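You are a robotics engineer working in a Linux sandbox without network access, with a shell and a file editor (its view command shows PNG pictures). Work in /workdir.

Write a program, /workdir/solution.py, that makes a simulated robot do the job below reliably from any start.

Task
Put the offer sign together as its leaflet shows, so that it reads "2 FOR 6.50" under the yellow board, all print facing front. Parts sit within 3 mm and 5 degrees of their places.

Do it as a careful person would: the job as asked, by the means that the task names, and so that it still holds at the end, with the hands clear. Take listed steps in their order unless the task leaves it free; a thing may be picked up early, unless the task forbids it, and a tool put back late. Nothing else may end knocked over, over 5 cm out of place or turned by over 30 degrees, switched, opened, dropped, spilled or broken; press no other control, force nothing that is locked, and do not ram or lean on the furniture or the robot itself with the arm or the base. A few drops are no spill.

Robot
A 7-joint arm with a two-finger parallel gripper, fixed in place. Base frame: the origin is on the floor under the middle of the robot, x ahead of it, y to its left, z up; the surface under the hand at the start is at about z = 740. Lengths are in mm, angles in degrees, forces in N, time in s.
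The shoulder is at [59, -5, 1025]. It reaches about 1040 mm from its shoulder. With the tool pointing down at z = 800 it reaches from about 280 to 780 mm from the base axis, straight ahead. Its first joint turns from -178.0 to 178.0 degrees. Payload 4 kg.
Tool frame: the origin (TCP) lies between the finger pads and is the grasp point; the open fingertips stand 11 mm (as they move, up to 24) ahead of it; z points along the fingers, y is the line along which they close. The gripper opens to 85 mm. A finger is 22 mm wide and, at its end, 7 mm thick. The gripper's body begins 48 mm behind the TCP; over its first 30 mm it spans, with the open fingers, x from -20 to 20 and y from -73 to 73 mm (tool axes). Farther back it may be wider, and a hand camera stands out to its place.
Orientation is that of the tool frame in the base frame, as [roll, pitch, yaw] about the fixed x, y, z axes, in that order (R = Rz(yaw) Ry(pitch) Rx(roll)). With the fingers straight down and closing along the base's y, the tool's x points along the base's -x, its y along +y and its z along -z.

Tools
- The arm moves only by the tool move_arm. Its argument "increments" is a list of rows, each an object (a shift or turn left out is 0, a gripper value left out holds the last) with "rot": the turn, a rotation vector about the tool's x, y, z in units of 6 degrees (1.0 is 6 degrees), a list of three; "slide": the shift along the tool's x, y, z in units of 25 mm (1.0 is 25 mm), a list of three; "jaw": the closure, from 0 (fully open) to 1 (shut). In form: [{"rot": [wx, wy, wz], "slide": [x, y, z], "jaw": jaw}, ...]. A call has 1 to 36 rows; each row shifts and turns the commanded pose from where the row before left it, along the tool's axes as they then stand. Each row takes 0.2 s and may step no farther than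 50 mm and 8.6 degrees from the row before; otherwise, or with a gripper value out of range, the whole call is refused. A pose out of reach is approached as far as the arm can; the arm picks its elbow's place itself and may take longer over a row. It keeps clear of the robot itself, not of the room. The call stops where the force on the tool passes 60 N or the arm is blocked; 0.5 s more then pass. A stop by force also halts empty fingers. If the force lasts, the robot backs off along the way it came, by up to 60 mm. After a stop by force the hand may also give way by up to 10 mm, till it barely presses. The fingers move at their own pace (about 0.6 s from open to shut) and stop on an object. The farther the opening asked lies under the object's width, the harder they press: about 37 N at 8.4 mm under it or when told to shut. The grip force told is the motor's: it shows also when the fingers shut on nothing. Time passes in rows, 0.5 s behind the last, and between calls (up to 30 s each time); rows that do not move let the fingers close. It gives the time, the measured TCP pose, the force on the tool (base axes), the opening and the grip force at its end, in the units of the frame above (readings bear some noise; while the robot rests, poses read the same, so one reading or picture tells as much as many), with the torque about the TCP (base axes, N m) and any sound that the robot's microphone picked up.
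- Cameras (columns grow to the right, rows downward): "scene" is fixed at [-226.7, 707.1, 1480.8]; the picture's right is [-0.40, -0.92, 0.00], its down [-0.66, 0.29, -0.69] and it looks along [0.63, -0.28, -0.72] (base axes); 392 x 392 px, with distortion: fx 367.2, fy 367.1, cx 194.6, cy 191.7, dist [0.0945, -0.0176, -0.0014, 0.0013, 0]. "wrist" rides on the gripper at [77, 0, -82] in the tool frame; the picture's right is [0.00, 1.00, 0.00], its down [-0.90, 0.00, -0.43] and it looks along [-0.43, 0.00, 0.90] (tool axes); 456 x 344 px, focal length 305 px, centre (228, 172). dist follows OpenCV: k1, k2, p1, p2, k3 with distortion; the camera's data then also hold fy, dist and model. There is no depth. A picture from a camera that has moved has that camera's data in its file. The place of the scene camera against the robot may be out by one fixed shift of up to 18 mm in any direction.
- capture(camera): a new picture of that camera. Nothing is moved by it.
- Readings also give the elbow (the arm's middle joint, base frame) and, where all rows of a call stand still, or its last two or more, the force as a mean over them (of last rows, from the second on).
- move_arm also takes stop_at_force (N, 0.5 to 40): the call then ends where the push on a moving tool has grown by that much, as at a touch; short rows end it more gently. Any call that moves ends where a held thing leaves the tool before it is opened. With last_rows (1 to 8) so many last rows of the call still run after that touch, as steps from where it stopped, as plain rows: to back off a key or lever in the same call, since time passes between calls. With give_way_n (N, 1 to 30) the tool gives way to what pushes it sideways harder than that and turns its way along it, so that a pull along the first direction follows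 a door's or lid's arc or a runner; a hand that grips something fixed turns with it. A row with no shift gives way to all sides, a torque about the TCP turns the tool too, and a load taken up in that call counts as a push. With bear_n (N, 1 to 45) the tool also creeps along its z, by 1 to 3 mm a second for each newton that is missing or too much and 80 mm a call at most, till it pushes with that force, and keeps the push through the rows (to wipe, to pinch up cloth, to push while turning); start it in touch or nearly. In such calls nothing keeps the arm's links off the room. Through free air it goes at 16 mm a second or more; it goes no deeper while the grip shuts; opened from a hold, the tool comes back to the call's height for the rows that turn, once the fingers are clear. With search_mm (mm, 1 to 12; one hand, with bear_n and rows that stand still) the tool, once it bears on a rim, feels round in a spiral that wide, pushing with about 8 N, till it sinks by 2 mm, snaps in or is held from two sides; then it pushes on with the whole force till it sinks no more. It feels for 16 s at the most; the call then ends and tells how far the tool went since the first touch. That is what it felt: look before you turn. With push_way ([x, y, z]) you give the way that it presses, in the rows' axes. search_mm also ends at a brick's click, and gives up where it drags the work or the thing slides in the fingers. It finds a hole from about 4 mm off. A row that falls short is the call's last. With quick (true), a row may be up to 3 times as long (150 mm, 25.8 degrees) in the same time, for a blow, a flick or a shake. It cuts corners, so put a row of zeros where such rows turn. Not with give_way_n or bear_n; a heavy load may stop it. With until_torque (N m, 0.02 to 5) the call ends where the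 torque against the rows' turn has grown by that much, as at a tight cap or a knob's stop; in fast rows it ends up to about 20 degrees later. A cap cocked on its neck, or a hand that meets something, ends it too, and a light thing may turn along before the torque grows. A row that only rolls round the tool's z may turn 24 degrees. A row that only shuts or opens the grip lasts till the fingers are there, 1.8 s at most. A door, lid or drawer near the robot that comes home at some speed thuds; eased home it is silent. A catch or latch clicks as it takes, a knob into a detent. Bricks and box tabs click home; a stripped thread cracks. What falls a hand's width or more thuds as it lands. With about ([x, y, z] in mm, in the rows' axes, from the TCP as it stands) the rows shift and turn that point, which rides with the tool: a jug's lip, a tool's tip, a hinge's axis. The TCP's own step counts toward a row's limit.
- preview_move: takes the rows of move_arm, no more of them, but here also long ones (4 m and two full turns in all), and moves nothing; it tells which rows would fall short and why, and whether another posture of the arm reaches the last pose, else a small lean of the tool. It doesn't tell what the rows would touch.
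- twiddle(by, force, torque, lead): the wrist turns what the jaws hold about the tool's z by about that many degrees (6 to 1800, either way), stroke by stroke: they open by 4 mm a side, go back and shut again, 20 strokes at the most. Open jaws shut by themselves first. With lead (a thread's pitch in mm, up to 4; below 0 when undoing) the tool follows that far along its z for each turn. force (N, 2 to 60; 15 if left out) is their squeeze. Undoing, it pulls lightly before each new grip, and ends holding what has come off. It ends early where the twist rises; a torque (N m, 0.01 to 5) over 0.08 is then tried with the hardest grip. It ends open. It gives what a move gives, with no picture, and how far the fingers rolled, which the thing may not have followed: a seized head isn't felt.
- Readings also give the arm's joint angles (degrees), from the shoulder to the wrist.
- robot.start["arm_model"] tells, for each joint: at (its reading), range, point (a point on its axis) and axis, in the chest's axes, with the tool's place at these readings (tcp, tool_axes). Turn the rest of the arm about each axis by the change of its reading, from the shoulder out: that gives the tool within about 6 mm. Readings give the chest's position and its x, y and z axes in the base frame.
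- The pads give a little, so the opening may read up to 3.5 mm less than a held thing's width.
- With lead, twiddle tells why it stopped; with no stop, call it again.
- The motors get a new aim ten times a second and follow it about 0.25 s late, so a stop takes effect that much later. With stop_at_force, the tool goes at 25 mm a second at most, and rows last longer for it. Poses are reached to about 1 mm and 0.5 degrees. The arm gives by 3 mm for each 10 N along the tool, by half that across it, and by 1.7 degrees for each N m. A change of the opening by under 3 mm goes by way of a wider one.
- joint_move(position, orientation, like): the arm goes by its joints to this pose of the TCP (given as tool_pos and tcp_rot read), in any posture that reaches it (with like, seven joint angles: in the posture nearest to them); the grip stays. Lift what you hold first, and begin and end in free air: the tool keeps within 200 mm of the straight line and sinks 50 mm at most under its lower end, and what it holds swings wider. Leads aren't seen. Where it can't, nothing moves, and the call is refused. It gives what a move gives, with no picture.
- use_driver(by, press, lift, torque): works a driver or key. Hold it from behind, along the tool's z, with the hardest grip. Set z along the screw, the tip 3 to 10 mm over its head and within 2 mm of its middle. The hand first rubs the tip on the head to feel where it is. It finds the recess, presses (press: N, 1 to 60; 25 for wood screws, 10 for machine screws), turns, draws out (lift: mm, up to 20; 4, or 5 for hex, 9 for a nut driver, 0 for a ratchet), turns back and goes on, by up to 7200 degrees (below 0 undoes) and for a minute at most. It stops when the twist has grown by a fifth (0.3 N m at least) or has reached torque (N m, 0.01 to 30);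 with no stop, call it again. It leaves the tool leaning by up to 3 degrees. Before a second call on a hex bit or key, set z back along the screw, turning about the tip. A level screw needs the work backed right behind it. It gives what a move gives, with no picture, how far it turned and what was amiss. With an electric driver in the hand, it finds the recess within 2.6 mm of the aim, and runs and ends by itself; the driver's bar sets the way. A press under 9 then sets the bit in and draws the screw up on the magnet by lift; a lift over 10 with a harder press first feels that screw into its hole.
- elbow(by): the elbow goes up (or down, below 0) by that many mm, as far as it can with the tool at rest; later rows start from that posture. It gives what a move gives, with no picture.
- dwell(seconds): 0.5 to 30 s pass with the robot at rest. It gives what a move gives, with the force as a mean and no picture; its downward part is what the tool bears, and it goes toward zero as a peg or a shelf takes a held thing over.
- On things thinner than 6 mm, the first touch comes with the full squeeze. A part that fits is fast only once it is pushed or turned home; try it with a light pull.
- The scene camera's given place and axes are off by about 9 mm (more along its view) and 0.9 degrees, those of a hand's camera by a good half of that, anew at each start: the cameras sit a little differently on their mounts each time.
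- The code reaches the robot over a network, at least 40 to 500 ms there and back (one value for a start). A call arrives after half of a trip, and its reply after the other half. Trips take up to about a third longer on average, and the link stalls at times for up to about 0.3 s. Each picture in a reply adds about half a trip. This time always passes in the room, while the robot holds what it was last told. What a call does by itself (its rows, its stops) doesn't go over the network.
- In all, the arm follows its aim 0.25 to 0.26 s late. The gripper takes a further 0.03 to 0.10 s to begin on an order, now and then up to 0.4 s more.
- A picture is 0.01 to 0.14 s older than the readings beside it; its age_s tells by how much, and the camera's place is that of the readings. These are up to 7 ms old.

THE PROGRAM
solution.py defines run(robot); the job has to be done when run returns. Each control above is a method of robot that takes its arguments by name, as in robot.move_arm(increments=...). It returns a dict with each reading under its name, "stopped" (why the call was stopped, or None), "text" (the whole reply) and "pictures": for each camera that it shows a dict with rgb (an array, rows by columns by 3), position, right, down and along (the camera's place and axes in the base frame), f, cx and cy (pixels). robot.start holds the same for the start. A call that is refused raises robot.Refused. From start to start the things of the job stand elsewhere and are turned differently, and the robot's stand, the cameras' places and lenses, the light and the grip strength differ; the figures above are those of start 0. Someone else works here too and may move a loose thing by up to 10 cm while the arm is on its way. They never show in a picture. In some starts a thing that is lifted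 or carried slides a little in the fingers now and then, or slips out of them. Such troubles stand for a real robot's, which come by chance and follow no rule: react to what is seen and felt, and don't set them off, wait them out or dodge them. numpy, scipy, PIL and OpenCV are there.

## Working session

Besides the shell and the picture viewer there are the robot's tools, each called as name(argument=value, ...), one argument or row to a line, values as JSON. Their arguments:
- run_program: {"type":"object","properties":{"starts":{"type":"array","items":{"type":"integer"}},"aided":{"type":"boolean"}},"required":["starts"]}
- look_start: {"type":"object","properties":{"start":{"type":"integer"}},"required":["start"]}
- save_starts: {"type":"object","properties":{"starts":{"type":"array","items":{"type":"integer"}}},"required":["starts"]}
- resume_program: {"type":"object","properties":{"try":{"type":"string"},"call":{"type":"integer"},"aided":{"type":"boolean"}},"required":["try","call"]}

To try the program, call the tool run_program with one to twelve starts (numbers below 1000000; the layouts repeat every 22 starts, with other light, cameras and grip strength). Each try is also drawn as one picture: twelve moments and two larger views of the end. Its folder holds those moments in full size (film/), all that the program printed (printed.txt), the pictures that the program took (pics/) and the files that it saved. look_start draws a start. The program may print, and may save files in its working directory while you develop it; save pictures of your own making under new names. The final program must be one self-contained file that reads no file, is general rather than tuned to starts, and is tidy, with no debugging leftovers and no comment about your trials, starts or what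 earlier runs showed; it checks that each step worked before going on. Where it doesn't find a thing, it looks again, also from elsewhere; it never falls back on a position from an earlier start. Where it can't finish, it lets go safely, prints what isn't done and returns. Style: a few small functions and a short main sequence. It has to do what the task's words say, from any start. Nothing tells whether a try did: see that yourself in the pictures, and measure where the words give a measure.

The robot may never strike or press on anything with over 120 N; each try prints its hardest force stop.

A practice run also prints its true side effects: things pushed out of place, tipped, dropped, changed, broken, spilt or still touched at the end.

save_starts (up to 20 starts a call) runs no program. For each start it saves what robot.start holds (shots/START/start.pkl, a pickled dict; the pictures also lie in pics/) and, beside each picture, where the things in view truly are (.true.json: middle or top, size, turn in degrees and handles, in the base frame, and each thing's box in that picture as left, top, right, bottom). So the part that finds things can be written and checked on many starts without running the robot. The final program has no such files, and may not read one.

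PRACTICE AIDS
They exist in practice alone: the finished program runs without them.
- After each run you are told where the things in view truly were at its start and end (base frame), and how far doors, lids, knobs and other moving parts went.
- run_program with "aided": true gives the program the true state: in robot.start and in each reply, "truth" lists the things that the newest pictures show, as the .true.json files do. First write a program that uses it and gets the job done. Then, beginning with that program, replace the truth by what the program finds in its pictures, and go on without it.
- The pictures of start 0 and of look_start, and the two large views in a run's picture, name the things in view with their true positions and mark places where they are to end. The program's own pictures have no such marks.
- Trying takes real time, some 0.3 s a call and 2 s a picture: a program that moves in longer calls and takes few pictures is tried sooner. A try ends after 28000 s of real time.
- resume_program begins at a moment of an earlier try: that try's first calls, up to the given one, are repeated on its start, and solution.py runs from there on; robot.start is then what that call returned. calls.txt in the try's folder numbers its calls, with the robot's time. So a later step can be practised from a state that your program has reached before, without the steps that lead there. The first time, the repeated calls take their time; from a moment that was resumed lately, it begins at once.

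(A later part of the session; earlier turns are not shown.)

run_program(
  starts=[341,342,343,344,345,346,347,348,349,350,351],
)

```text
start 341: the program ran to its end; ended at 929 s after 325 calls; force stops 0; side effects: none; picture: runs/030_start341/film.png
truly, at the start (base frame, mm): sign foot middle [233.0, 514.0, 771.0], turned -35.0 degrees; figure two block middle [232.0, 637.0, 765.0], turned 138.0 degrees; word block middle [137.0, 420.0, 765.0], turned -132.0 degrees; figure six block middle [254.0, 335.0, 765.0], turned -113.0 degrees; figure five block middle [162.0, 719.0, 765.0], turned -21.0 degrees; figure zero block middle [90.0, 667.0, 765.0], turned 154.0 degrees; end piece middle [38.0, 629.0, 765.0], turned 156.0 degrees; grooved post middle [464.0, 481.0, 798.0], turned -104.0 degrees; grooved post middle [514.0, 468.0, 798.0], turned -104.0 degrees; offer board middle [311.0, 665.0, 785.0], turned -45.0 degrees; figure eight block middle [87.0, 500.0, 765.0], turned -50.0 degrees
truly, at the end (base frame, mm): sign foot middle [233.0, 514.0, 771.0], turned -35.0 degrees; figure two block middle [161.0, 566.0, 777.0], turned -35.0 degrees; word block middle [199.0, 539.0, 777.0], turned -35.0 degrees; figure six block middle [241.0, 509.0, 777.0], turned -36.0 degrees; figure five block middle [273.0, 486.0, 777.0], turned -35.0 degrees; figure zero block middle [301.0, 467.0, 777.0], turned -35.0 degrees; end piece middle [327.0, 449.0, 777.0], turned -35.0 degrees; grooved post middle [136.0, 583.0, 824.0], turned -35.0 degrees; grooved post middle [331.0, 446.0, 824.0], turned 145.0 degrees; offer board middle [233.0, 515.0, 853.0], turned -35.0 degrees; card holder middle [311.0, 665.0, 751.0], turned -45.0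 degrees; figure eight block middle [87.0, 500.0, 765.0], turned -50.0 degrees; sign leaflet middle [388.0, 824.0, 873.0], turned -49.0 degrees
truly, parts that move: brown mailer left outer wall turns from 90 (shut) to 0 (open) degrees: -0 at the start, -0 to -0 on the way, -0 at the end; brown mailer left lid wing turns from 90 (shut) to 0 (open) degrees: 0 at the start, 0 to 0 on the way, 0 at the end; brown mailer back wall turns from 90 (shut) to 0 (open) degrees: -0 at the start, -0 to -0 on the way, -0 at the end; brown mailer lid turns from 90 (shut) to 0 (open) degrees: -0 at the start, -0 to -0 on the way, -0 at the end; brown mailer left back ear turns from 90 (shut) to 0 (open) degrees: 0 at the start, 0 to 0 on the way, 0 at the end; brown mailer left wall top turns from 90 (shut) to 0 (open) degrees: 0 at the start, 0 to 0 on the way, 0 at the end; brown mailer left inner wall turns from 90 (shut) to 0 (open) degrees: 0 at the start, 0 to 0 on the way, 0 at the end; brown mailer left front ear turns from 90 (shut) to 0 (open) degrees: -0 at the start, -0 to -0 on the way, -0 at the end

start 342: the program ran to its end; ended at 909 s after 339 calls; force stops 0; side effects: none; picture: runs/030_start342/film.png
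truly, at the start (base frame, mm): sign foot middle [315.0, 533.0, 771.0], turned -46.0 degrees; figure two block middle [270.0, 414.0, 765.0], turned 79.0 degrees; word block middle [120.0, 688.0, 765.0], turned 140.0 degrees; figure six block middle [605.0, 388.0, 765.0], turned -132.0 degrees; figure five block middle [46.0, 678.0, 765.0], turned -21.0 degrees; figure zero block middle [73.0, 555.0, 765.0], turned 0.0 degrees; end piece middle [237.0, 698.0, 765.0], turned 51.0 degrees; grooved post middle [518.0, 489.0, 798.0], turned -142.0 degrees; grooved post middle [550.0, 448.0, 798.0], turned -142.0 degrees; offer board middle [384.0, 630.0, 785.0], turned -59.0 degrees; figure eight block middle [157.0, 500.0, 765.0], turned -50.0 degrees
truly, at the end (base frame, mm): sign foot middle [315.0, 533.0, 771.0], turned -46.0 degrees; figure two block middle [254.0, 596.0, 777.0], turned -46.0 degrees; word block middle [286.0, 563.0, 777.0], turned -46.0 degrees; figure six block middle [321.0, 526.0, 777.0], turned -46.0 degrees; figure five block middle [349.0, 498.0, 777.0], turned -46.0 degrees; figure zero block middle [373.0, 473.0, 777.0], turned -45.0 degrees; end piece middle [395.0, 451.0, 777.0], turned -46.0 degrees; grooved post middle [233.0, 618.0, 824.0], turned -46.0 degrees; grooved post middle [398.0, 448.0, 824.0], turned 134.0 degrees; offer board middle [316.0, 533.0, 853.0], turned -46.0 degrees; card holder middle [385.0, 630.0, 751.0], turned -59.0 degrees; figure eight block middle [157.0, 500.0, 765.0], turned -50.0 degrees; sign leaflet middle [537.0, 743.0, 873.0], turned -51.0 degrees
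truly, parts that move: brown mailer left inner wall turns from 90 (shut) to 0 (open) degrees: 0 at the start, 0 to 0 on the way, 0 at the end; brown mailer left wall top turns from 90 (shut) to 0 (open) degrees: 0 at the start, 0 to 0 on the way, 0 at the end; brown mailer left outer wall turns from 90 (shut) to 0 (open) degrees: -0 at the start, -0 to -0 on the way, -0 at the end; brown mailer left back ear turns from 90 (shut) to 0 (open) degrees: 0 at the start, 0 to 0 on the way, 0 at the end

start 343: the program ran to its end; ended at 926 s after 350 calls; force stops 0; side effects: none; picture: runs/030_start343/film.png
truly, at the start (base frame, mm): sign foot middle [237.0, 522.0, 771.0], turned -65.0 degrees; figure two block middle [325.0, 346.0, 765.0], turned -23.0 degrees; word block middle [222.0, 325.0, 765.0], turned 44.0 degrees; figure six block middle [444.0, 266.0, 765.0], turned 150.0 degrees; figure five block middle [118.0, 658.0, 765.0], turned -11.0 degrees; figure zero block middle [123.0, 829.0, 765.0], turned 126.0 degrees; end piece middle [59.0, 758.0, 765.0], turned -132.0 degrees; grooved post middle [477.0, 503.0, 798.0], turned -125.0 degrees; grooved post middle [520.0, 473.0, 798.0], turned -125.0 degrees; offer board middle [301.0, 653.0, 785.0], turned -42.0 degrees; figure eight block middle [87.0, 500.0, 765.0], turned -50.0 degrees; card holder middle [300.0, 652.0, 751.0], turned -42.0 degrees
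truly, at the end (base frame, mm): sign foot middle [237.0, 522.0, 771.0], turned -65.0 degrees; figure two block middle [199.0, 602.0, 777.0], turned -65.0 degrees; word block middle [218.0, 560.0, 777.0], turned -65.0 degrees; figure six block middle [240.0, 514.0, 777.0], turned -65.0 degrees; figure five block middle [257.0, 478.0, 777.0], turned -65.0 degrees; figure zero block middle [271.0, 448.0, 777.0], turned -65.0 degrees; end piece middle [284.0, 419.0, 777.0], turned -65.0 degrees; grooved post middle [186.0, 629.0, 824.0], turned -65.0 degrees; grooved post middle [287.0, 415.0, 824.0], turned 115.0 degrees; offer board middle [236.0, 523.0, 853.0], turned -65.0 degrees; card holder middle [300.0, 653.0, 751.0], turned -42.0 degrees; figure eight block middle [87.0, 500.0, 765.0], turned -50.0 degrees; sign leaflet middle [505.0, 725.0, 873.0], turned -46.0 degrees
truly, parts that move: brown mailer left inner wall turns from 90 (shut) to 0 (open) degrees: 0 at the start, 0 to 0 on the way, 0 at the end; brown mailer left back ear turns from 90 (shut) to 0 (open) degrees: 0 at the start, 0 to 0 on the way, 0 at the end; brown mailer left wall top turns from 90 (shut) to 0 (open) degrees: 0 at the start, 0 to 0 on the way, 0 at the end; brown mailer left lid wing turns from 90 (shut) to 0 (open) degrees: 0 at the start, 0 to 0 on the way, 0 at the end; brown mailer left outer wall turns from 90 (shut) to 0 (open) degrees: -0 at the start, -0 to -0 on the way, -0 at the end

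start 344: the program ran to its end; ended at 820 s after 321 calls; force stops 0; side effects: none; picture: runs/030_start344/film.png
truly, at the start (base frame, mm): sign foot middle [243.0, 586.0, 771.0], turned 126.0 degrees; figure two block middle [451.0, 306.0, 765.0], turned -116.0 degrees; word block middle [236.0, 421.0, 765.0], turned 22.0 degrees; figure six block middle [341.0, 325.0, 765.0], turned -34.0 degrees; figure five block middle [18.0, 660.0, 765.0], turned 113.0 degrees; figure zero block middle [83.0, 697.0, 765.0], turned 148.0 degrees; end piece middle [209.0, 821.0, 765.0], turned 32.0 degrees; grooved post middle [473.0, 499.0, 798.0], turned -111.0 degrees; grooved post middle [521.0, 480.0, 798.0], turned -111.0 degrees; offer board middle [381.0, 683.0, 785.0], turned -56.0 degrees; figure eight block middle [122.0, 536.0, 765.0], turned -50.0 degrees
truly, at the end (base frame, mm): sign foot middle [243.0, 586.0, 771.0], turned 126.0 degrees; figure two block middle [295.0, 515.0, 777.0], turned 126.0 degrees; word block middle [268.0, 552.0, 777.0], turned 126.0 degrees; figure six block middle [238.0, 594.0, 777.0], turned 126.0 degrees; figure five block middle [214.0, 626.0, 777.0], turned 126.0 degrees; figure zero block middle [194.0, 654.0, 777.0], turned 126.0 degrees; end piece middle [175.0, 679.0, 777.0], turned 126.0 degrees; grooved post middle [313.0, 490.0, 824.0], turned 126.0 degrees; grooved post middle [172.0, 683.0, 824.0], turned -54.0 degrees; offer board middle [244.0, 585.0, 853.0], turned 126.0 degrees; figure eight block middle [122.0, 536.0, 765.0], turned -50.0 degrees; card holder middle [380.0, 683.0, 751.0], turned -57.0 degrees
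truly, parts that move: brown mailer left wall top turns from 90 (shut) to 0 (open) degrees: 0 at the start, 0 to 0 on the way, 0 at the end; brown mailer left inner wall turns from 90 (shut) to 0 (open) degrees: 0 at the start, 0 to 0 on the way, 0 at the end; brown mailer left outer wall turns from 90 (shut) to 0 (open) degrees: -0 at the start, -0 to -0 on the way, -0 at the end; brown mailer left back ear turns from 90 (shut) to 0 (open) degrees: 0 at the start, 0 to 0 on the way, 0 at the end; brown mailer left front ear turns from 90 (shut) to 0 (open) degrees: -0 at the start, -0 to -0 on the way, -0 at the end

start 345: the program ran to its end; ended at 945 s after 365 calls; force stops 0; side effects: none; picture: runs/030_start345/film.png
truly, at the start (base frame, mm): sign foot middle [258.0, 534.0, 771.0], turned 134.0 degrees; figure two block middle [374.0, 325.0, 765.0], turned 60.0 degrees; word block middle [432.0, 230.0, 765.0], turned 171.0 degrees; figure six block middle [349.0, 582.0, 765.0], turned -24.0 degrees; figure five block middle [230.0, 794.0, 765.0], turned 126.0 degrees; figure zero block middle [-2.0, 635.0, 765.0], turned 63.0 degrees; end piece middle [286.0, 673.0, 765.0], turned -174.0 degrees; grooved post middle [462.0, 492.0, 798.0], turned -160.0 degrees; grooved post middle [479.0, 443.0, 798.0], turned -160.0 degrees; offer board middle [393.0, 666.0, 785.0], turned -42.0 degrees; figure eight block middle [122.0, 536.0, 765.0], turned -50.0 degrees; figure three block middle [447.0, 387.0, 765.0], turned -40.0 degrees; post holder middle [470.0, 468.0, 755.0], turned -70.0 degrees; card holder middle [393.0, 666.0, 751.0], turned -42.0 degrees
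truly, at the end (base frame, mm): sign foot middle [258.0, 534.0, 771.0], turned 134.0 degrees; figure two block middle [318.0, 471.0, 777.0], turned 134.0 degrees; word block middle [286.0, 504.0, 777.0], turned 134.0 degrees; figure six block middle [251.0, 541.0, 777.0], turned 134.0 degrees; figure five block middle [224.0, 570.0, 777.0], turned 133.0 degrees; figure zero block middle [200.0, 595.0, 777.0], turned 133.0 degrees; end piece middle [179.0, 617.0, 777.0], turned 134.0 degrees; grooved post middle [340.0, 449.0, 824.0], turned 134.0 degrees; grooved post middle [176.0, 621.0, 824.0], turned -46.0 degrees; offer board middle [258.0, 535.0, 853.0], turned 134.0 degrees; figure eight block middle [122.0, 536.0, 765.0], turned -50.0 degrees; card holder middle [399.0, 673.0, 751.0], turned -43.0 degrees
truly, parts that move: brown mailer left inner wall turns from 90 (shut) to 0 (open) degrees: 0 at the start, 0 to 0 on the way, 0 at the end; brown mailer left wall top turns from 90 (shut) to 0 (open) degrees: 0 at the start, 0 to 0 on the way, 0 at the end; brown mailer left outer wall turns from 90 (shut) to 0 (open) degrees: -0 at the start, -0 to -0 on the way, -0 at the end; brown mailer left back ear turns from 90 (shut) to 0 (open) degrees: 0 at the start, 0 to 0 on the way, 0 at the end

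start 346: the program ran to its end; ended at 818 s after 292 calls; force stops 0; side effects: none; picture: runs/030_start346/film.png
truly, at the start (base frame, mm): sign foot middle [260.0, -507.0, 771.0], turned -139.0 degrees; figure two block middle [69.0, -536.0, 765.0], turned 44.0 degrees; word block middle [22.0, -634.0, 765.0], turned 145.0 degrees; figure six block middle [-103.0, -667.0, 765.0], turned -117.0 degrees; figure five block middle [480.0, -462.0, 765.0], turned 129.0 degrees; figure zero block middle [552.0, -415.0, 765.0], turned 102.0 degrees; end piece middle [156.0, -488.0, 765.0], turned 112.0 degrees; grooved post middle [193.0, -718.0, 798.0], turned 107.0 degrees; grooved post middle [144.0, -734.0, 798.0], turned 107.0 degrees; offer board middle [345.0, -593.0, 785.0], turned -120.0 degrees; figure three block middle [69.0, -695.0, 765.0], turned -130.0 degrees; figure eight block middle [218.0, -370.0, 765.0], turned -140.0 degrees; pen carton middle [-113.0, -771.0, 749.0], turned -46.0 degrees; post holder middle [168.0, -726.0, 755.0], turned -163.0 degrees
truly, at the end (base frame, mm): sign foot middle [260.0, -507.0, 771.0], turned -139.0 degrees; figure two block middle [325.0, -449.0, 777.0], turned -139.0 degrees; word block middle [290.0, -480.0, 777.0], turned -139.0 degrees; figure six block middle [252.0, -514.0, 777.0], turned -139.0 degrees; figure five block middle [222.0, -541.0, 777.0], turned -138.0 degrees; figure zero block middle [197.0, -563.0, 777.0], turned -138.0 degrees; end piece middle [173.0, -584.0, 777.0], turned -139.0 degrees; grooved post middle [349.0, -429.0, 824.0], turned -139.0 degrees; grooved post middle [170.0, -587.0, 824.0], turned 42.0 degrees; offer board middle [259.0, -507.0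, 853.0], turned -138.0 degrees; card holder middle [344.0, -593.0, 751.0], turned -120.0 degrees; sign leaflet middle [482.0, -713.0, 873.0], turned -136.0 degrees; figure eight block middle [218.0, -370.0, 765.0], turned -140.0 degrees; post holder middle [168.0, -726.0, 755.0], turned -162.0 degrees
truly, parts that move: brown mailer left inner wall turns from 90 (shut) to 0 (open) degrees: 0 at the start, 0 to 0 on the way, 0 at the end

start 347: the program ran to its end; ended at 1069 s after 354 calls; force stops 0; side effects: none; picture: runs/030_start347/film.png
truly, at the start (base frame, mm): sign foot middle [332.0, 463.0, 771.0], turned -41.0 degrees; figure two block middle [211.0, 435.0, 765.0], turned 82.0 degrees; word block middle [9.0, 541.0, 765.0], turned -125.0 degrees; figure six block middle [327.0, 263.0, 765.0], turned 48.0 degrees; figure five block middle [173.0, 678.0, 765.0], turned 16.0 degrees; figure zero block middle [95.0, 604.0, 765.0], turned -61.0 degrees; end piece middle [263.0, 738.0, 765.0], turned -2.0 degrees; grooved post middle [507.0, 469.0, 798.0], turned -154.0 degrees; grooved post middle [530.0, 423.0, 798.0], turned -154.0 degrees; offer board middle [371.0, 616.0, 785.0], turned -46.0 degrees; pen carton middle [523.0, 134.0, 749.0], turned 44.0 degrees; figure three block middle [447.0, 316.0, 765.0], turned -40.0 degrees; brown mailer left inner wall middle [618.0, 82.0, 741.0], turned to 0.0 degrees (shut 90.0, open 0.0); index tab carton middle [636.0, 240.0, 749.0], turned 49.0 degrees; brown mailer left wall top middle [642.0, 59.0, 741.0], turned to 0.0 degrees (shut 90.0, open 0.0); brown mailer left front ear middle [614.0, -31.0, 741.0], turned to -0.0 degrees (shut 90.0, open 0.0)
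truly, at the end (base frame, mm): sign foot middle [332.0, 463.0, 771.0], turned -41.0 degrees; figure two block middle [266.0, 522.0, 777.0], turned -42.0 degrees; word block middle [300.0, 491.0, 777.0], turned -42.0 degrees; figure six block middle [338.0, 457.0, 777.0], turned -42.0 degrees; figure five block middle [368.0, 432.0, 777.0], turned -41.0 degrees; figure zero block middle [394.0, 409.0, 777.0], turned -40.0 degrees; end piece middle [418.0, 388.0, 777.0], turned -42.0 degrees; grooved post middle [421.0, 385.0, 824.0], turned 139.0 degrees; grooved post middle [243.0, 542.0, 824.0], turned -41.0 degrees; offer board middle [332.0, 464.0, 853.0], turned -41.0 degrees; card holder middle [371.0, 617.0, 751.0], turned -46.0 degrees; post holder middle [518.0, 447.0, 755.0], turned -64.0 degrees; sign leaflet middle [627.0, 655.0, 873.0], turned -45.0 degrees; figure three block middle [447.0, 316.0, 765.0], turned -40.0 degrees
truly, parts that move: brown mailer left inner wall turns from 90 (shut) to 0 (open) degrees: 0 at the start, 0 to 0 on the way, 0 at the end; brown mailer left wall top turns from 90 (shut) to 0 (open) degrees: 0 at the start, 0 to 0 on the way, 0 at the end; brown mailer left front ear turns from 90 (shut) to 0 (open) degrees: -0 at the start, -0 to -0 on the way, -0 at the end; brown mailer left back ear turns from 90 (shut) to 0 (open) degrees: 0 at the start, 0 to 0 on the way, 0 at the end; brown mailer left outer wall turns from 90 (shut) to 0 (open) degrees: -0 at the start, -0 to -0 on the way, -0 at the end

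start 348: the program ran to its end; ended at 959 s after 324 calls; force stops 0; side effects: none; picture: runs/030_start348/film.png
truly, at the start (base frame, mm): sign foot middle [298.0, 526.0, 771.0], turned -46.0 degrees; figure two block middle [348.0, 331.0, 765.0], turned 12.0 degrees; word block middle [190.0, 358.0, 765.0], turned -111.0 degrees; figure six block middle [235.0, 427.0, 765.0], turned 139.0 degrees; figure five block middle [-2.0, 569.0, 765.0], turned -125.0 degrees; figure zero block middle [330.0, 740.0, 765.0], turned -148.0 degrees; end piece middle [210.0, 699.0, 765.0], turned 5.0 degrees; grooved post middle [532.0, 480.0, 798.0], turned -159.0 degrees; grooved post middle [551.0, 432.0, 798.0], turned -159.0 degrees; offer board middle [372.0, 584.0, 785.0], turned -45.0 degrees; figure three block middle [447.0, 316.0, 765.0], turned -40.0 degrees; pen carton middle [523.0, 134.0, 749.0], turned 44.0 degrees; post holder middle [541.0, 456.0, 755.0], turned -69.0 degrees; index tab carton middle [636.0, 240.0, 749.0], turned 49.0 degrees; figure eight block middle [122.0, 465.0, 765.0], turned -50.0 degrees; card holder middle [371.0, 583.0, 751.0], turned -45.0 degrees
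truly, at the end (base frame, mm): sign foot middle [298.0, 526.0, 771.0], turned -46.0 degrees; figure two block middle [238.0, 590.0, 777.0], turned -46.0 degrees; word block middle [270.0, 557.0, 777.0], turned -46.0 degrees; figure six block middle [305.0, 520.0, 777.0], turned -46.0 degrees; figure five block middle [332.0, 491.0, 777.0], turned -46.0 degrees; figure zero block middle [356.0, 466.0, 777.0], turned -46.0 degrees; end piece middle [378.0, 444.0, 777.0], turned -46.0 degrees; grooved post middle [381.0, 440.0, 824.0], turned 134.0 degrees; grooved post middle [217.0, 612.0, 824.0], turned -46.0 degrees; offer board middle [299.0, 526.0, 853.0], turned -47.0 degrees; card holder middle [372.0, 584.0, 751.0], turned -45.0 degrees; figure eight block middle [122.0, 465.0, 765.0], turned -50.0 degrees; sign leaflet middle [521.0, 757.0, 873.0], turned -43.0 degrees
truly, parts that move: brown mailer left inner wall turns from 90 (shut) to 0 (open) degrees: 0 at the start, 0 to 0 on the way, 0 at the end; brown mailer left back ear turns from 90 (shut) to 0 (open) degrees: 0 at the start, 0 to 0 on the way, 0 at the end; brown mailer left outer wall turns from 90 (shut) to 0 (open) degrees: -0 at the start, -0 to -0 on the way, -0 at the end; brown mailer left lid wing turns from 90 (shut) to 0 (open) degrees: 0 at the start, 0 to 0 on the way, 0 at the end; brown mailer left wall top turns from 90 (shut) to 0 (open) degrees: 0 at the start, 0 to 0 on the way, 0 at the end

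start 349: the program ran to its end; ended at 1012 s after 358 calls; force stops 0; side effects: none; picture: runs/030_start349/film.png
truly, at the start (base frame, mm): sign foot middle [353.0, 455.0, 771.0], turned -46.0 degrees; figure two block middle [261.0, 294.0, 765.0], turned -52.0 degrees; word block middle [396.0, 191.0, 765.0], turned -40.0 degrees; figure six block middle [316.0, 340.0, 765.0], turned -171.0 degrees; figure five block middle [163.0, 514.0, 765.0], turned 82.0 degrees; figure zero block middle [101.0, 564.0, 765.0], turned -54.0 degrees; end piece middle [235.0, 712.0, 765.0], turned -129.0 degrees; grooved post middle [556.0, 365.0, 798.0], turned -100.0 degrees; grooved post middle [607.0, 356.0, 798.0], turned -100.0 degrees; offer board middle [421.0, 526.0, 785.0], turned -42.0 degrees; figure eight block middle [158.0, 430.0, 765.0], turned -50.0 degrees; card holder middle [420.0, 525.0, 751.0], turned -42.0 degrees
truly, at the end (base frame, mm): sign foot middle [353.0, 455.0, 771.0], turned -46.0 degrees; figure two block middle [292.0, 519.0, 777.0], turned -45.0 degrees; word block middle [324.0, 485.0, 777.0], turned -46.0 degrees; figure six block middle [360.0, 449.0, 777.0], turned -46.0 degrees; figure five block middle [388.0, 421.0, 777.0], turned -46.0 degrees; figure zero block middle [412.0, 396.0, 777.0], turned -47.0 degrees; end piece middle [433.0, 373.0, 777.0], turned -46.0 degrees; grooved post middle [271.0, 541.0, 824.0], turned -46.0 degrees; grooved post middle [436.0, 370.0, 824.0], turned 134.0 degrees; offer board middle [354.0, 455.0, 853.0], turned -46.0 degrees; sign leaflet middle [562.0, 630.0, 873.0], turned -41.0 degrees; card holder middle [421.0, 526.0, 751.0], turned -42.0 degrees
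truly, parts that move: brown mailer left inner wall turns from 90 (shut) to 0 (open) degrees: 0 at the start, 0 to 0 on the way, 0 at the end; brown mailer left wall top turns from 90 (shut) to 0 (open) degrees: 0 at the start, 0 to 0 on the way, 0 at the end; brown mailer left outer wall turns from 90 (shut) to 0 (open) degrees: -0 at the start, -0 to -0 on the way, -0 at the end; brown mailer left back ear turns from 90 (shut) to 0 (open) degrees: 0 at the start, 0 to 0 on the way, 0 at the end

start 350: the program ran to its end; ended at 828 s after 322 calls; force stops 0; side effects: none; picture: runs/030_start350/film.png
truly, at the start (base frame, mm): sign foot middle [280.0, 463.0, 771.0], turned -44.0 degrees; figure two block middle [174.0, 308.0, 765.0], turned 161.0 degrees; word block middle [383.0, 113.0, 765.0], turned -10.0 degrees; figure six block middle [590.0, 425.0, 765.0], turned 118.0 degrees; figure five block middle [61.0, 504.0, 765.0], turned -135.0 degrees; figure zero block middle [126.0, 656.0, 765.0], turned 27.0 degrees; end piece middle [261.0, 366.0, 765.0], turned -166.0 degrees; grooved post middle [462.0, 313.0, 798.0], turned -107.0 degrees; grooved post middle [512.0, 298.0, 798.0], turned -107.0 degrees; offer board middle [390.0, 488.0, 785.0], turned -52.0 degrees; pen carton middle [523.0, 64.0, 749.0], turned 44.0 degrees; brown mailer left inner wall middle [618.0, 12.0, 741.0], turned to 0.0 degrees (shut 90.0, open 0.0); index tab carton middle [636.0, 170.0, 749.0], turned 49.0 degrees; brown mailer left wall top middle [642.0, -12.0, 741.0], turned to 0.0 degrees (shut 90.0, open 0.0); figure three block middle [447.0, 245.0, 765.0], turned -40.0 degrees; brown mailer left outer wall middle [666.0, -36.0,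 741.0], turned to -0.0 degrees (shut 90.0, open 0.0)
truly, at the end (base frame, mm): sign foot middle [280.0, 462.0, 771.0], turned -44.0 degrees; figure two block middle [218.0, 524.0, 777.0], turned -44.0 degrees; word block middle [251.0, 492.0, 777.0], turned -45.0 degrees; figure six block middle [288.0, 455.0, 777.0], turned -44.0 degrees; figure five block middle [316.0, 428.0, 777.0], turned -44.0 degrees; figure zero block middle [341.0, 404.0, 777.0], turned -44.0 degrees; end piece middle [363.0, 382.0, 777.0], turned -45.0 degrees; grooved post middle [366.0, 379.0, 824.0], turned 136.0 degrees; grooved post middle [195.0, 546.0, 824.0], turned -44.0 degrees; offer board middle [281.0, 462.0, 853.0], turned -45.0 degrees; sign leaflet middle [442.0, 690.0, 873.0], turned -51.0 degrees; card holder middle [390.0, 488.0, 751.0], turned -52.0 degrees
truly, parts that move: brown mailer left inner wall turns from 90 (shut) to 0 (open) degrees: 0 at the start, 0 to 0 on the way, 0 at the end; brown mailer left wall top turns from 90 (shut) to 0 (open) degrees: 0 at the start, 0 to 0 on the way, 0 at the end; brown mailer left outer wall turns from 90 (shut) to 0 (open) degrees: -0 at the start, -0 to -0 on the way, -0 at the end; brown mailer left back ear turns from 90 (shut) to 0 (open) degrees: 0 at the start, 0 to 0 on the way, 0 at the end; brown mailer left front ear turns from 90 (shut) to 0 (open) degrees: -0 at the start, -0 to -0 on the way, -0 at the end

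start 351: the program ran to its end; ended at 888 s after 305 calls; force stops 0; side effects: none; picture: runs/030_start351/film.png
truly, at the start (base frame, mm): sign foot middle [336.0, 561.0, 771.0], turned -42.0 degrees; figure two block middle [272.0, 402.0, 765.0], turned -123.0 degrees; word block middle [60.0, 603.0, 765.0], turned -102.0 degrees; figure six block middle [241.0, 482.0, 765.0], turned 123.0 degrees; figure five block middle [239.0, 765.0, 765.0], turned 132.0 degrees; figure zero block middle [95.0, 678.0, 765.0], turned -180.0 degrees; end piece middle [150.0, 598.0, 765.0], turned 115.0 degrees; grooved post middle [487.0, 426.0, 798.0], turned -128.0 degrees; grooved post middle [528.0, 394.0, 798.0], turned -128.0 degrees; offer board middle [410.0, 643.0, 785.0], turned -48.0 degrees; figure eight block middle [158.0, 500.0, 765.0], turned -50.0 degrees; figure three block middle [483.0, 352.0, 765.0], turned -40.0 degrees; card holder middle [409.0, 642.0, 751.0], turned -48.0 degrees; post holder middle [507.0, 410.0, 755.0], turned -38.0 degrees
truly, at the end (base frame, mm): sign foot middle [336.0, 561.0, 771.0], turned -42.0 degrees; figure two block middle [271.0, 621.0, 777.0], turned -42.0 degrees; word block middle [305.0, 590.0, 777.0], turned -42.0 degrees; figure six block middle [342.0, 555.0, 777.0], turned -42.0 degrees; figure five block middle [371.0, 529.0, 777.0], turned -42.0 degrees; figure zero block middle [397.0, 506.0, 777.0], turned -42.0 degrees; end piece middle [420.0, 486.0, 777.0], turned -43.0 degrees; grooved post middle [423.0, 482.0, 824.0], turned 137.0 degrees; grooved post middle [248.0, 642.0, 824.0], turned -42.0 degrees; offer board middle [336.0, 562.0, 853.0], turned -42.0 degrees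; card holder middle [409.0, 643.0, 751.0], turned -48.0 degrees; figure eight block middle [158.0, 500.0, 765.0], turned -50.0 degrees
truly, parts that move: brown mailer left outer wall turns from 90 (shut) to 0 (open) degrees: -0 at the start, -0 to -0 on the way, -0 at the end; brown mailer left inner wall turns from 90 (shut) to 0 (open) degrees: 0 at the start, 0 to 0 on the way, 0 at the end; brown mailer left front ear turns from 90 (shut) to 0 (open) degrees: -0 at the start, -0 to -0 on the way, -0 at the end; brown mailer left back ear turns from 90 (shut) to 0 (open) degrees: 0 at the start, 0 to 0 on the way, 0 at the end; brown mailer left wall top turns from 90 (shut) to 0 (open) degrees: 0 at the start, 0 to 0 on the way, 0 at the end
```

```bash
cd /workdir && cp -r src bak/src_030 && cp solution.py bak/final_030.py && cat > dev/measure.py <<'E'
import numpy as np, sys
X=[-88.2,-41.9,9.4,48.7,83.0,114.3,-118.9,118.9,0]
def check(name,s):
    v=np.array(s.split(),float).reshape(-1,3); f=v[0]; p=v[1:].copy()
    c,sn=np.cos(np.radians(f[2])),np.sin(np.radians(f[2]))
    if (p[6,:2]-f[:2])@[c,sn]>0: p[[6,7]]=p[[7,6]]
    p[7,2]+=180
    d=np.linalg.norm(p[:,:2]-f[:2]-np.outer(X,[c,sn]),axis=1); a=abs((p[:,2]-f[2]+180)%360-180)
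    print(name,'worst mm %.1f'%d.max(),'worst deg %.0f'%a.max(),d.round(1))
for l in sys.stdin:
    if l.strip(): check(*l.split(':'))
E
python3 dev/measure.py <<'E'
341: 233 514 -35 161 566 -35 199 539 -35 241 509 -36 273 486 -35 301 467 -35 327 449 -35 136 583 -35 331 446 145 233 515 -35
342: 315 533 -46 254 596 -46 286 563 -46 321 526 -46 349 498 -46 373 473 -45 395 451 -46 233 618 -46 398 448 134 316 533 -46
343: 237 522 -65 199 602 -65 218 560 -65 240 514 -65 257 478 -65 271 448 -65 284 419 -65 186 629 -65 287 415 115 236 523 -65
344: 243 586 126 295 515 126 268 552 126 238 594 126 214 626 126 194 654 126 175 679 126 313 490 126 172 683 -54 244 585 126
345: 258 534 134 318 471 134 286 504 134 251 541 134 224 570 133 200 595 133 179 617 134 340 449 134 176 621 -46 258 535 134
346: 260 -507 -139 325 -449 -139 290 -480 -139 252 -514 -139 222 -541 -138 197 -563 -138 173 -584 -139 349 -429 -139 170 -587 42 259 -507 -138
347: 332 463 -41 266 522 -42 300 491 -42 338 457 -42 368 432 -41 394 409 -40 418 388 -42 421 385 139 243 542 -41 332 464 -41
348: 298 526 -46 238 590 -46 270 557 -46 305 520 -46 332 491 -46 356 466 -46 378 444 -46 381 440 134 217 612 -46 299 526 -47
349: 353 455 -46 292 519 -45 324 485 -46 360 449 -46 388 421 -46 412 396 -47 433 373 -46 271 541 -46 436 370 134 354 455 -46
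350: 280 462 -44 218 524 -44 251 492 -45 288 455 -44 316 428 -44 341 404 -44 363 382 -45 366 379 136 195 546 -44 281 462 -45
351: 336 561 -42 271 621 -42 305 590 -42 342 555 -42 371 529 -42 397 506 -42 420 486 -43 423 482 137 248 642 -42 336 562 -42
E
wc -c runs/030_*/printed.txt; grep -c "left the tool" runs/030_*/calls.txt; grep -h stopped runs/030_start345/calls.txt | head -3; sed -n 1,3p runs/030_start345/calls.txt; grep -n "left the tool" runs/029_start297/calls.txt
```

```text
341 worst mm 1.4 worst deg 1 [1.4 1.  0.5 0.1 0.6 0.7 0.9 0.6 1. ]
342 worst mm 1.0 worst deg 1 [0.5 0.2 0.6 0.2 0.5 0.6 0.8 0.7 1. ]
343 worst mm 1.6 worst deg 0 [0.7 1.3 1.1 0.6 1.6 1.4 1.1 0.8 1.4]
344 worst mm 1.4 worst deg 0 [0.4 0.4 0.7 0.7 0.9 1.  0.2 1.4 1.4]
345 worst mm 1.6 worst deg 1 [1.3 1.1 0.5 1.  1.3 0.9 0.8 1.6 1. ]
346 worst mm 2.4 worst deg 1 [1.6 1.7 1.2 2.4 1.6 2.1 0.7 2.  1. ]
347 worst mm 1.3 worst deg 1 [1.3 0.6 1.1 1.2 0.8 0.3 1.2 0.7 1. ]
348 worst mm 1.7 worst deg 1 [1.4 1.4 0.9 0.2 0.5 0.6 1.7 0.6 1. ]
349 worst mm 1.6 worst deg 1 [0.6 0.2 0.9 1.6 1.5 0.6 0.8 0.7 1. ]
350 worst mm 1.6 worst deg 1 [1.6 1.4 1.3 1.  1.3 1.  1.5 0.6 1. ]
351 worst mm 1.8 worst deg 1 [1.1 1.  1.  1.3 0.9 1.8 1.5 1.5 1. ]
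0 runs/030_start341/printed.txt
0 runs/030_start342/printed.txt
0 runs/030_start343/printed.txt
0 runs/030_start344/printed.txt
0 runs/030_start345/printed.txt
0 runs/030_start346/printed.txt
0 runs/030_start347/printed.txt
0 runs/030_start348/printed.txt
0 runs/030_start349/printed.txt
0 runs/030_start350/printed.txt
0 runs/030_start351/printed.txt
0 total
runs/030_start341/calls.txt:0
runs/030_start342/calls.txt:0
runs/030_start343/calls.txt:0
runs/030_start344/calls.txt:0
runs/030_start345/calls.txt:0
runs/030_start346/calls.txt:0
runs/030_start347/calls.txt:0
runs/030_start348/calls.txt:0
runs/030_start349/calls.txt:0
runs/030_start350/calls.txt:0
runs/030_start351/calls.txt:0
1 1.2 s move_arm
2 2.2 s move_arm
3 8.0 s move_arm
```

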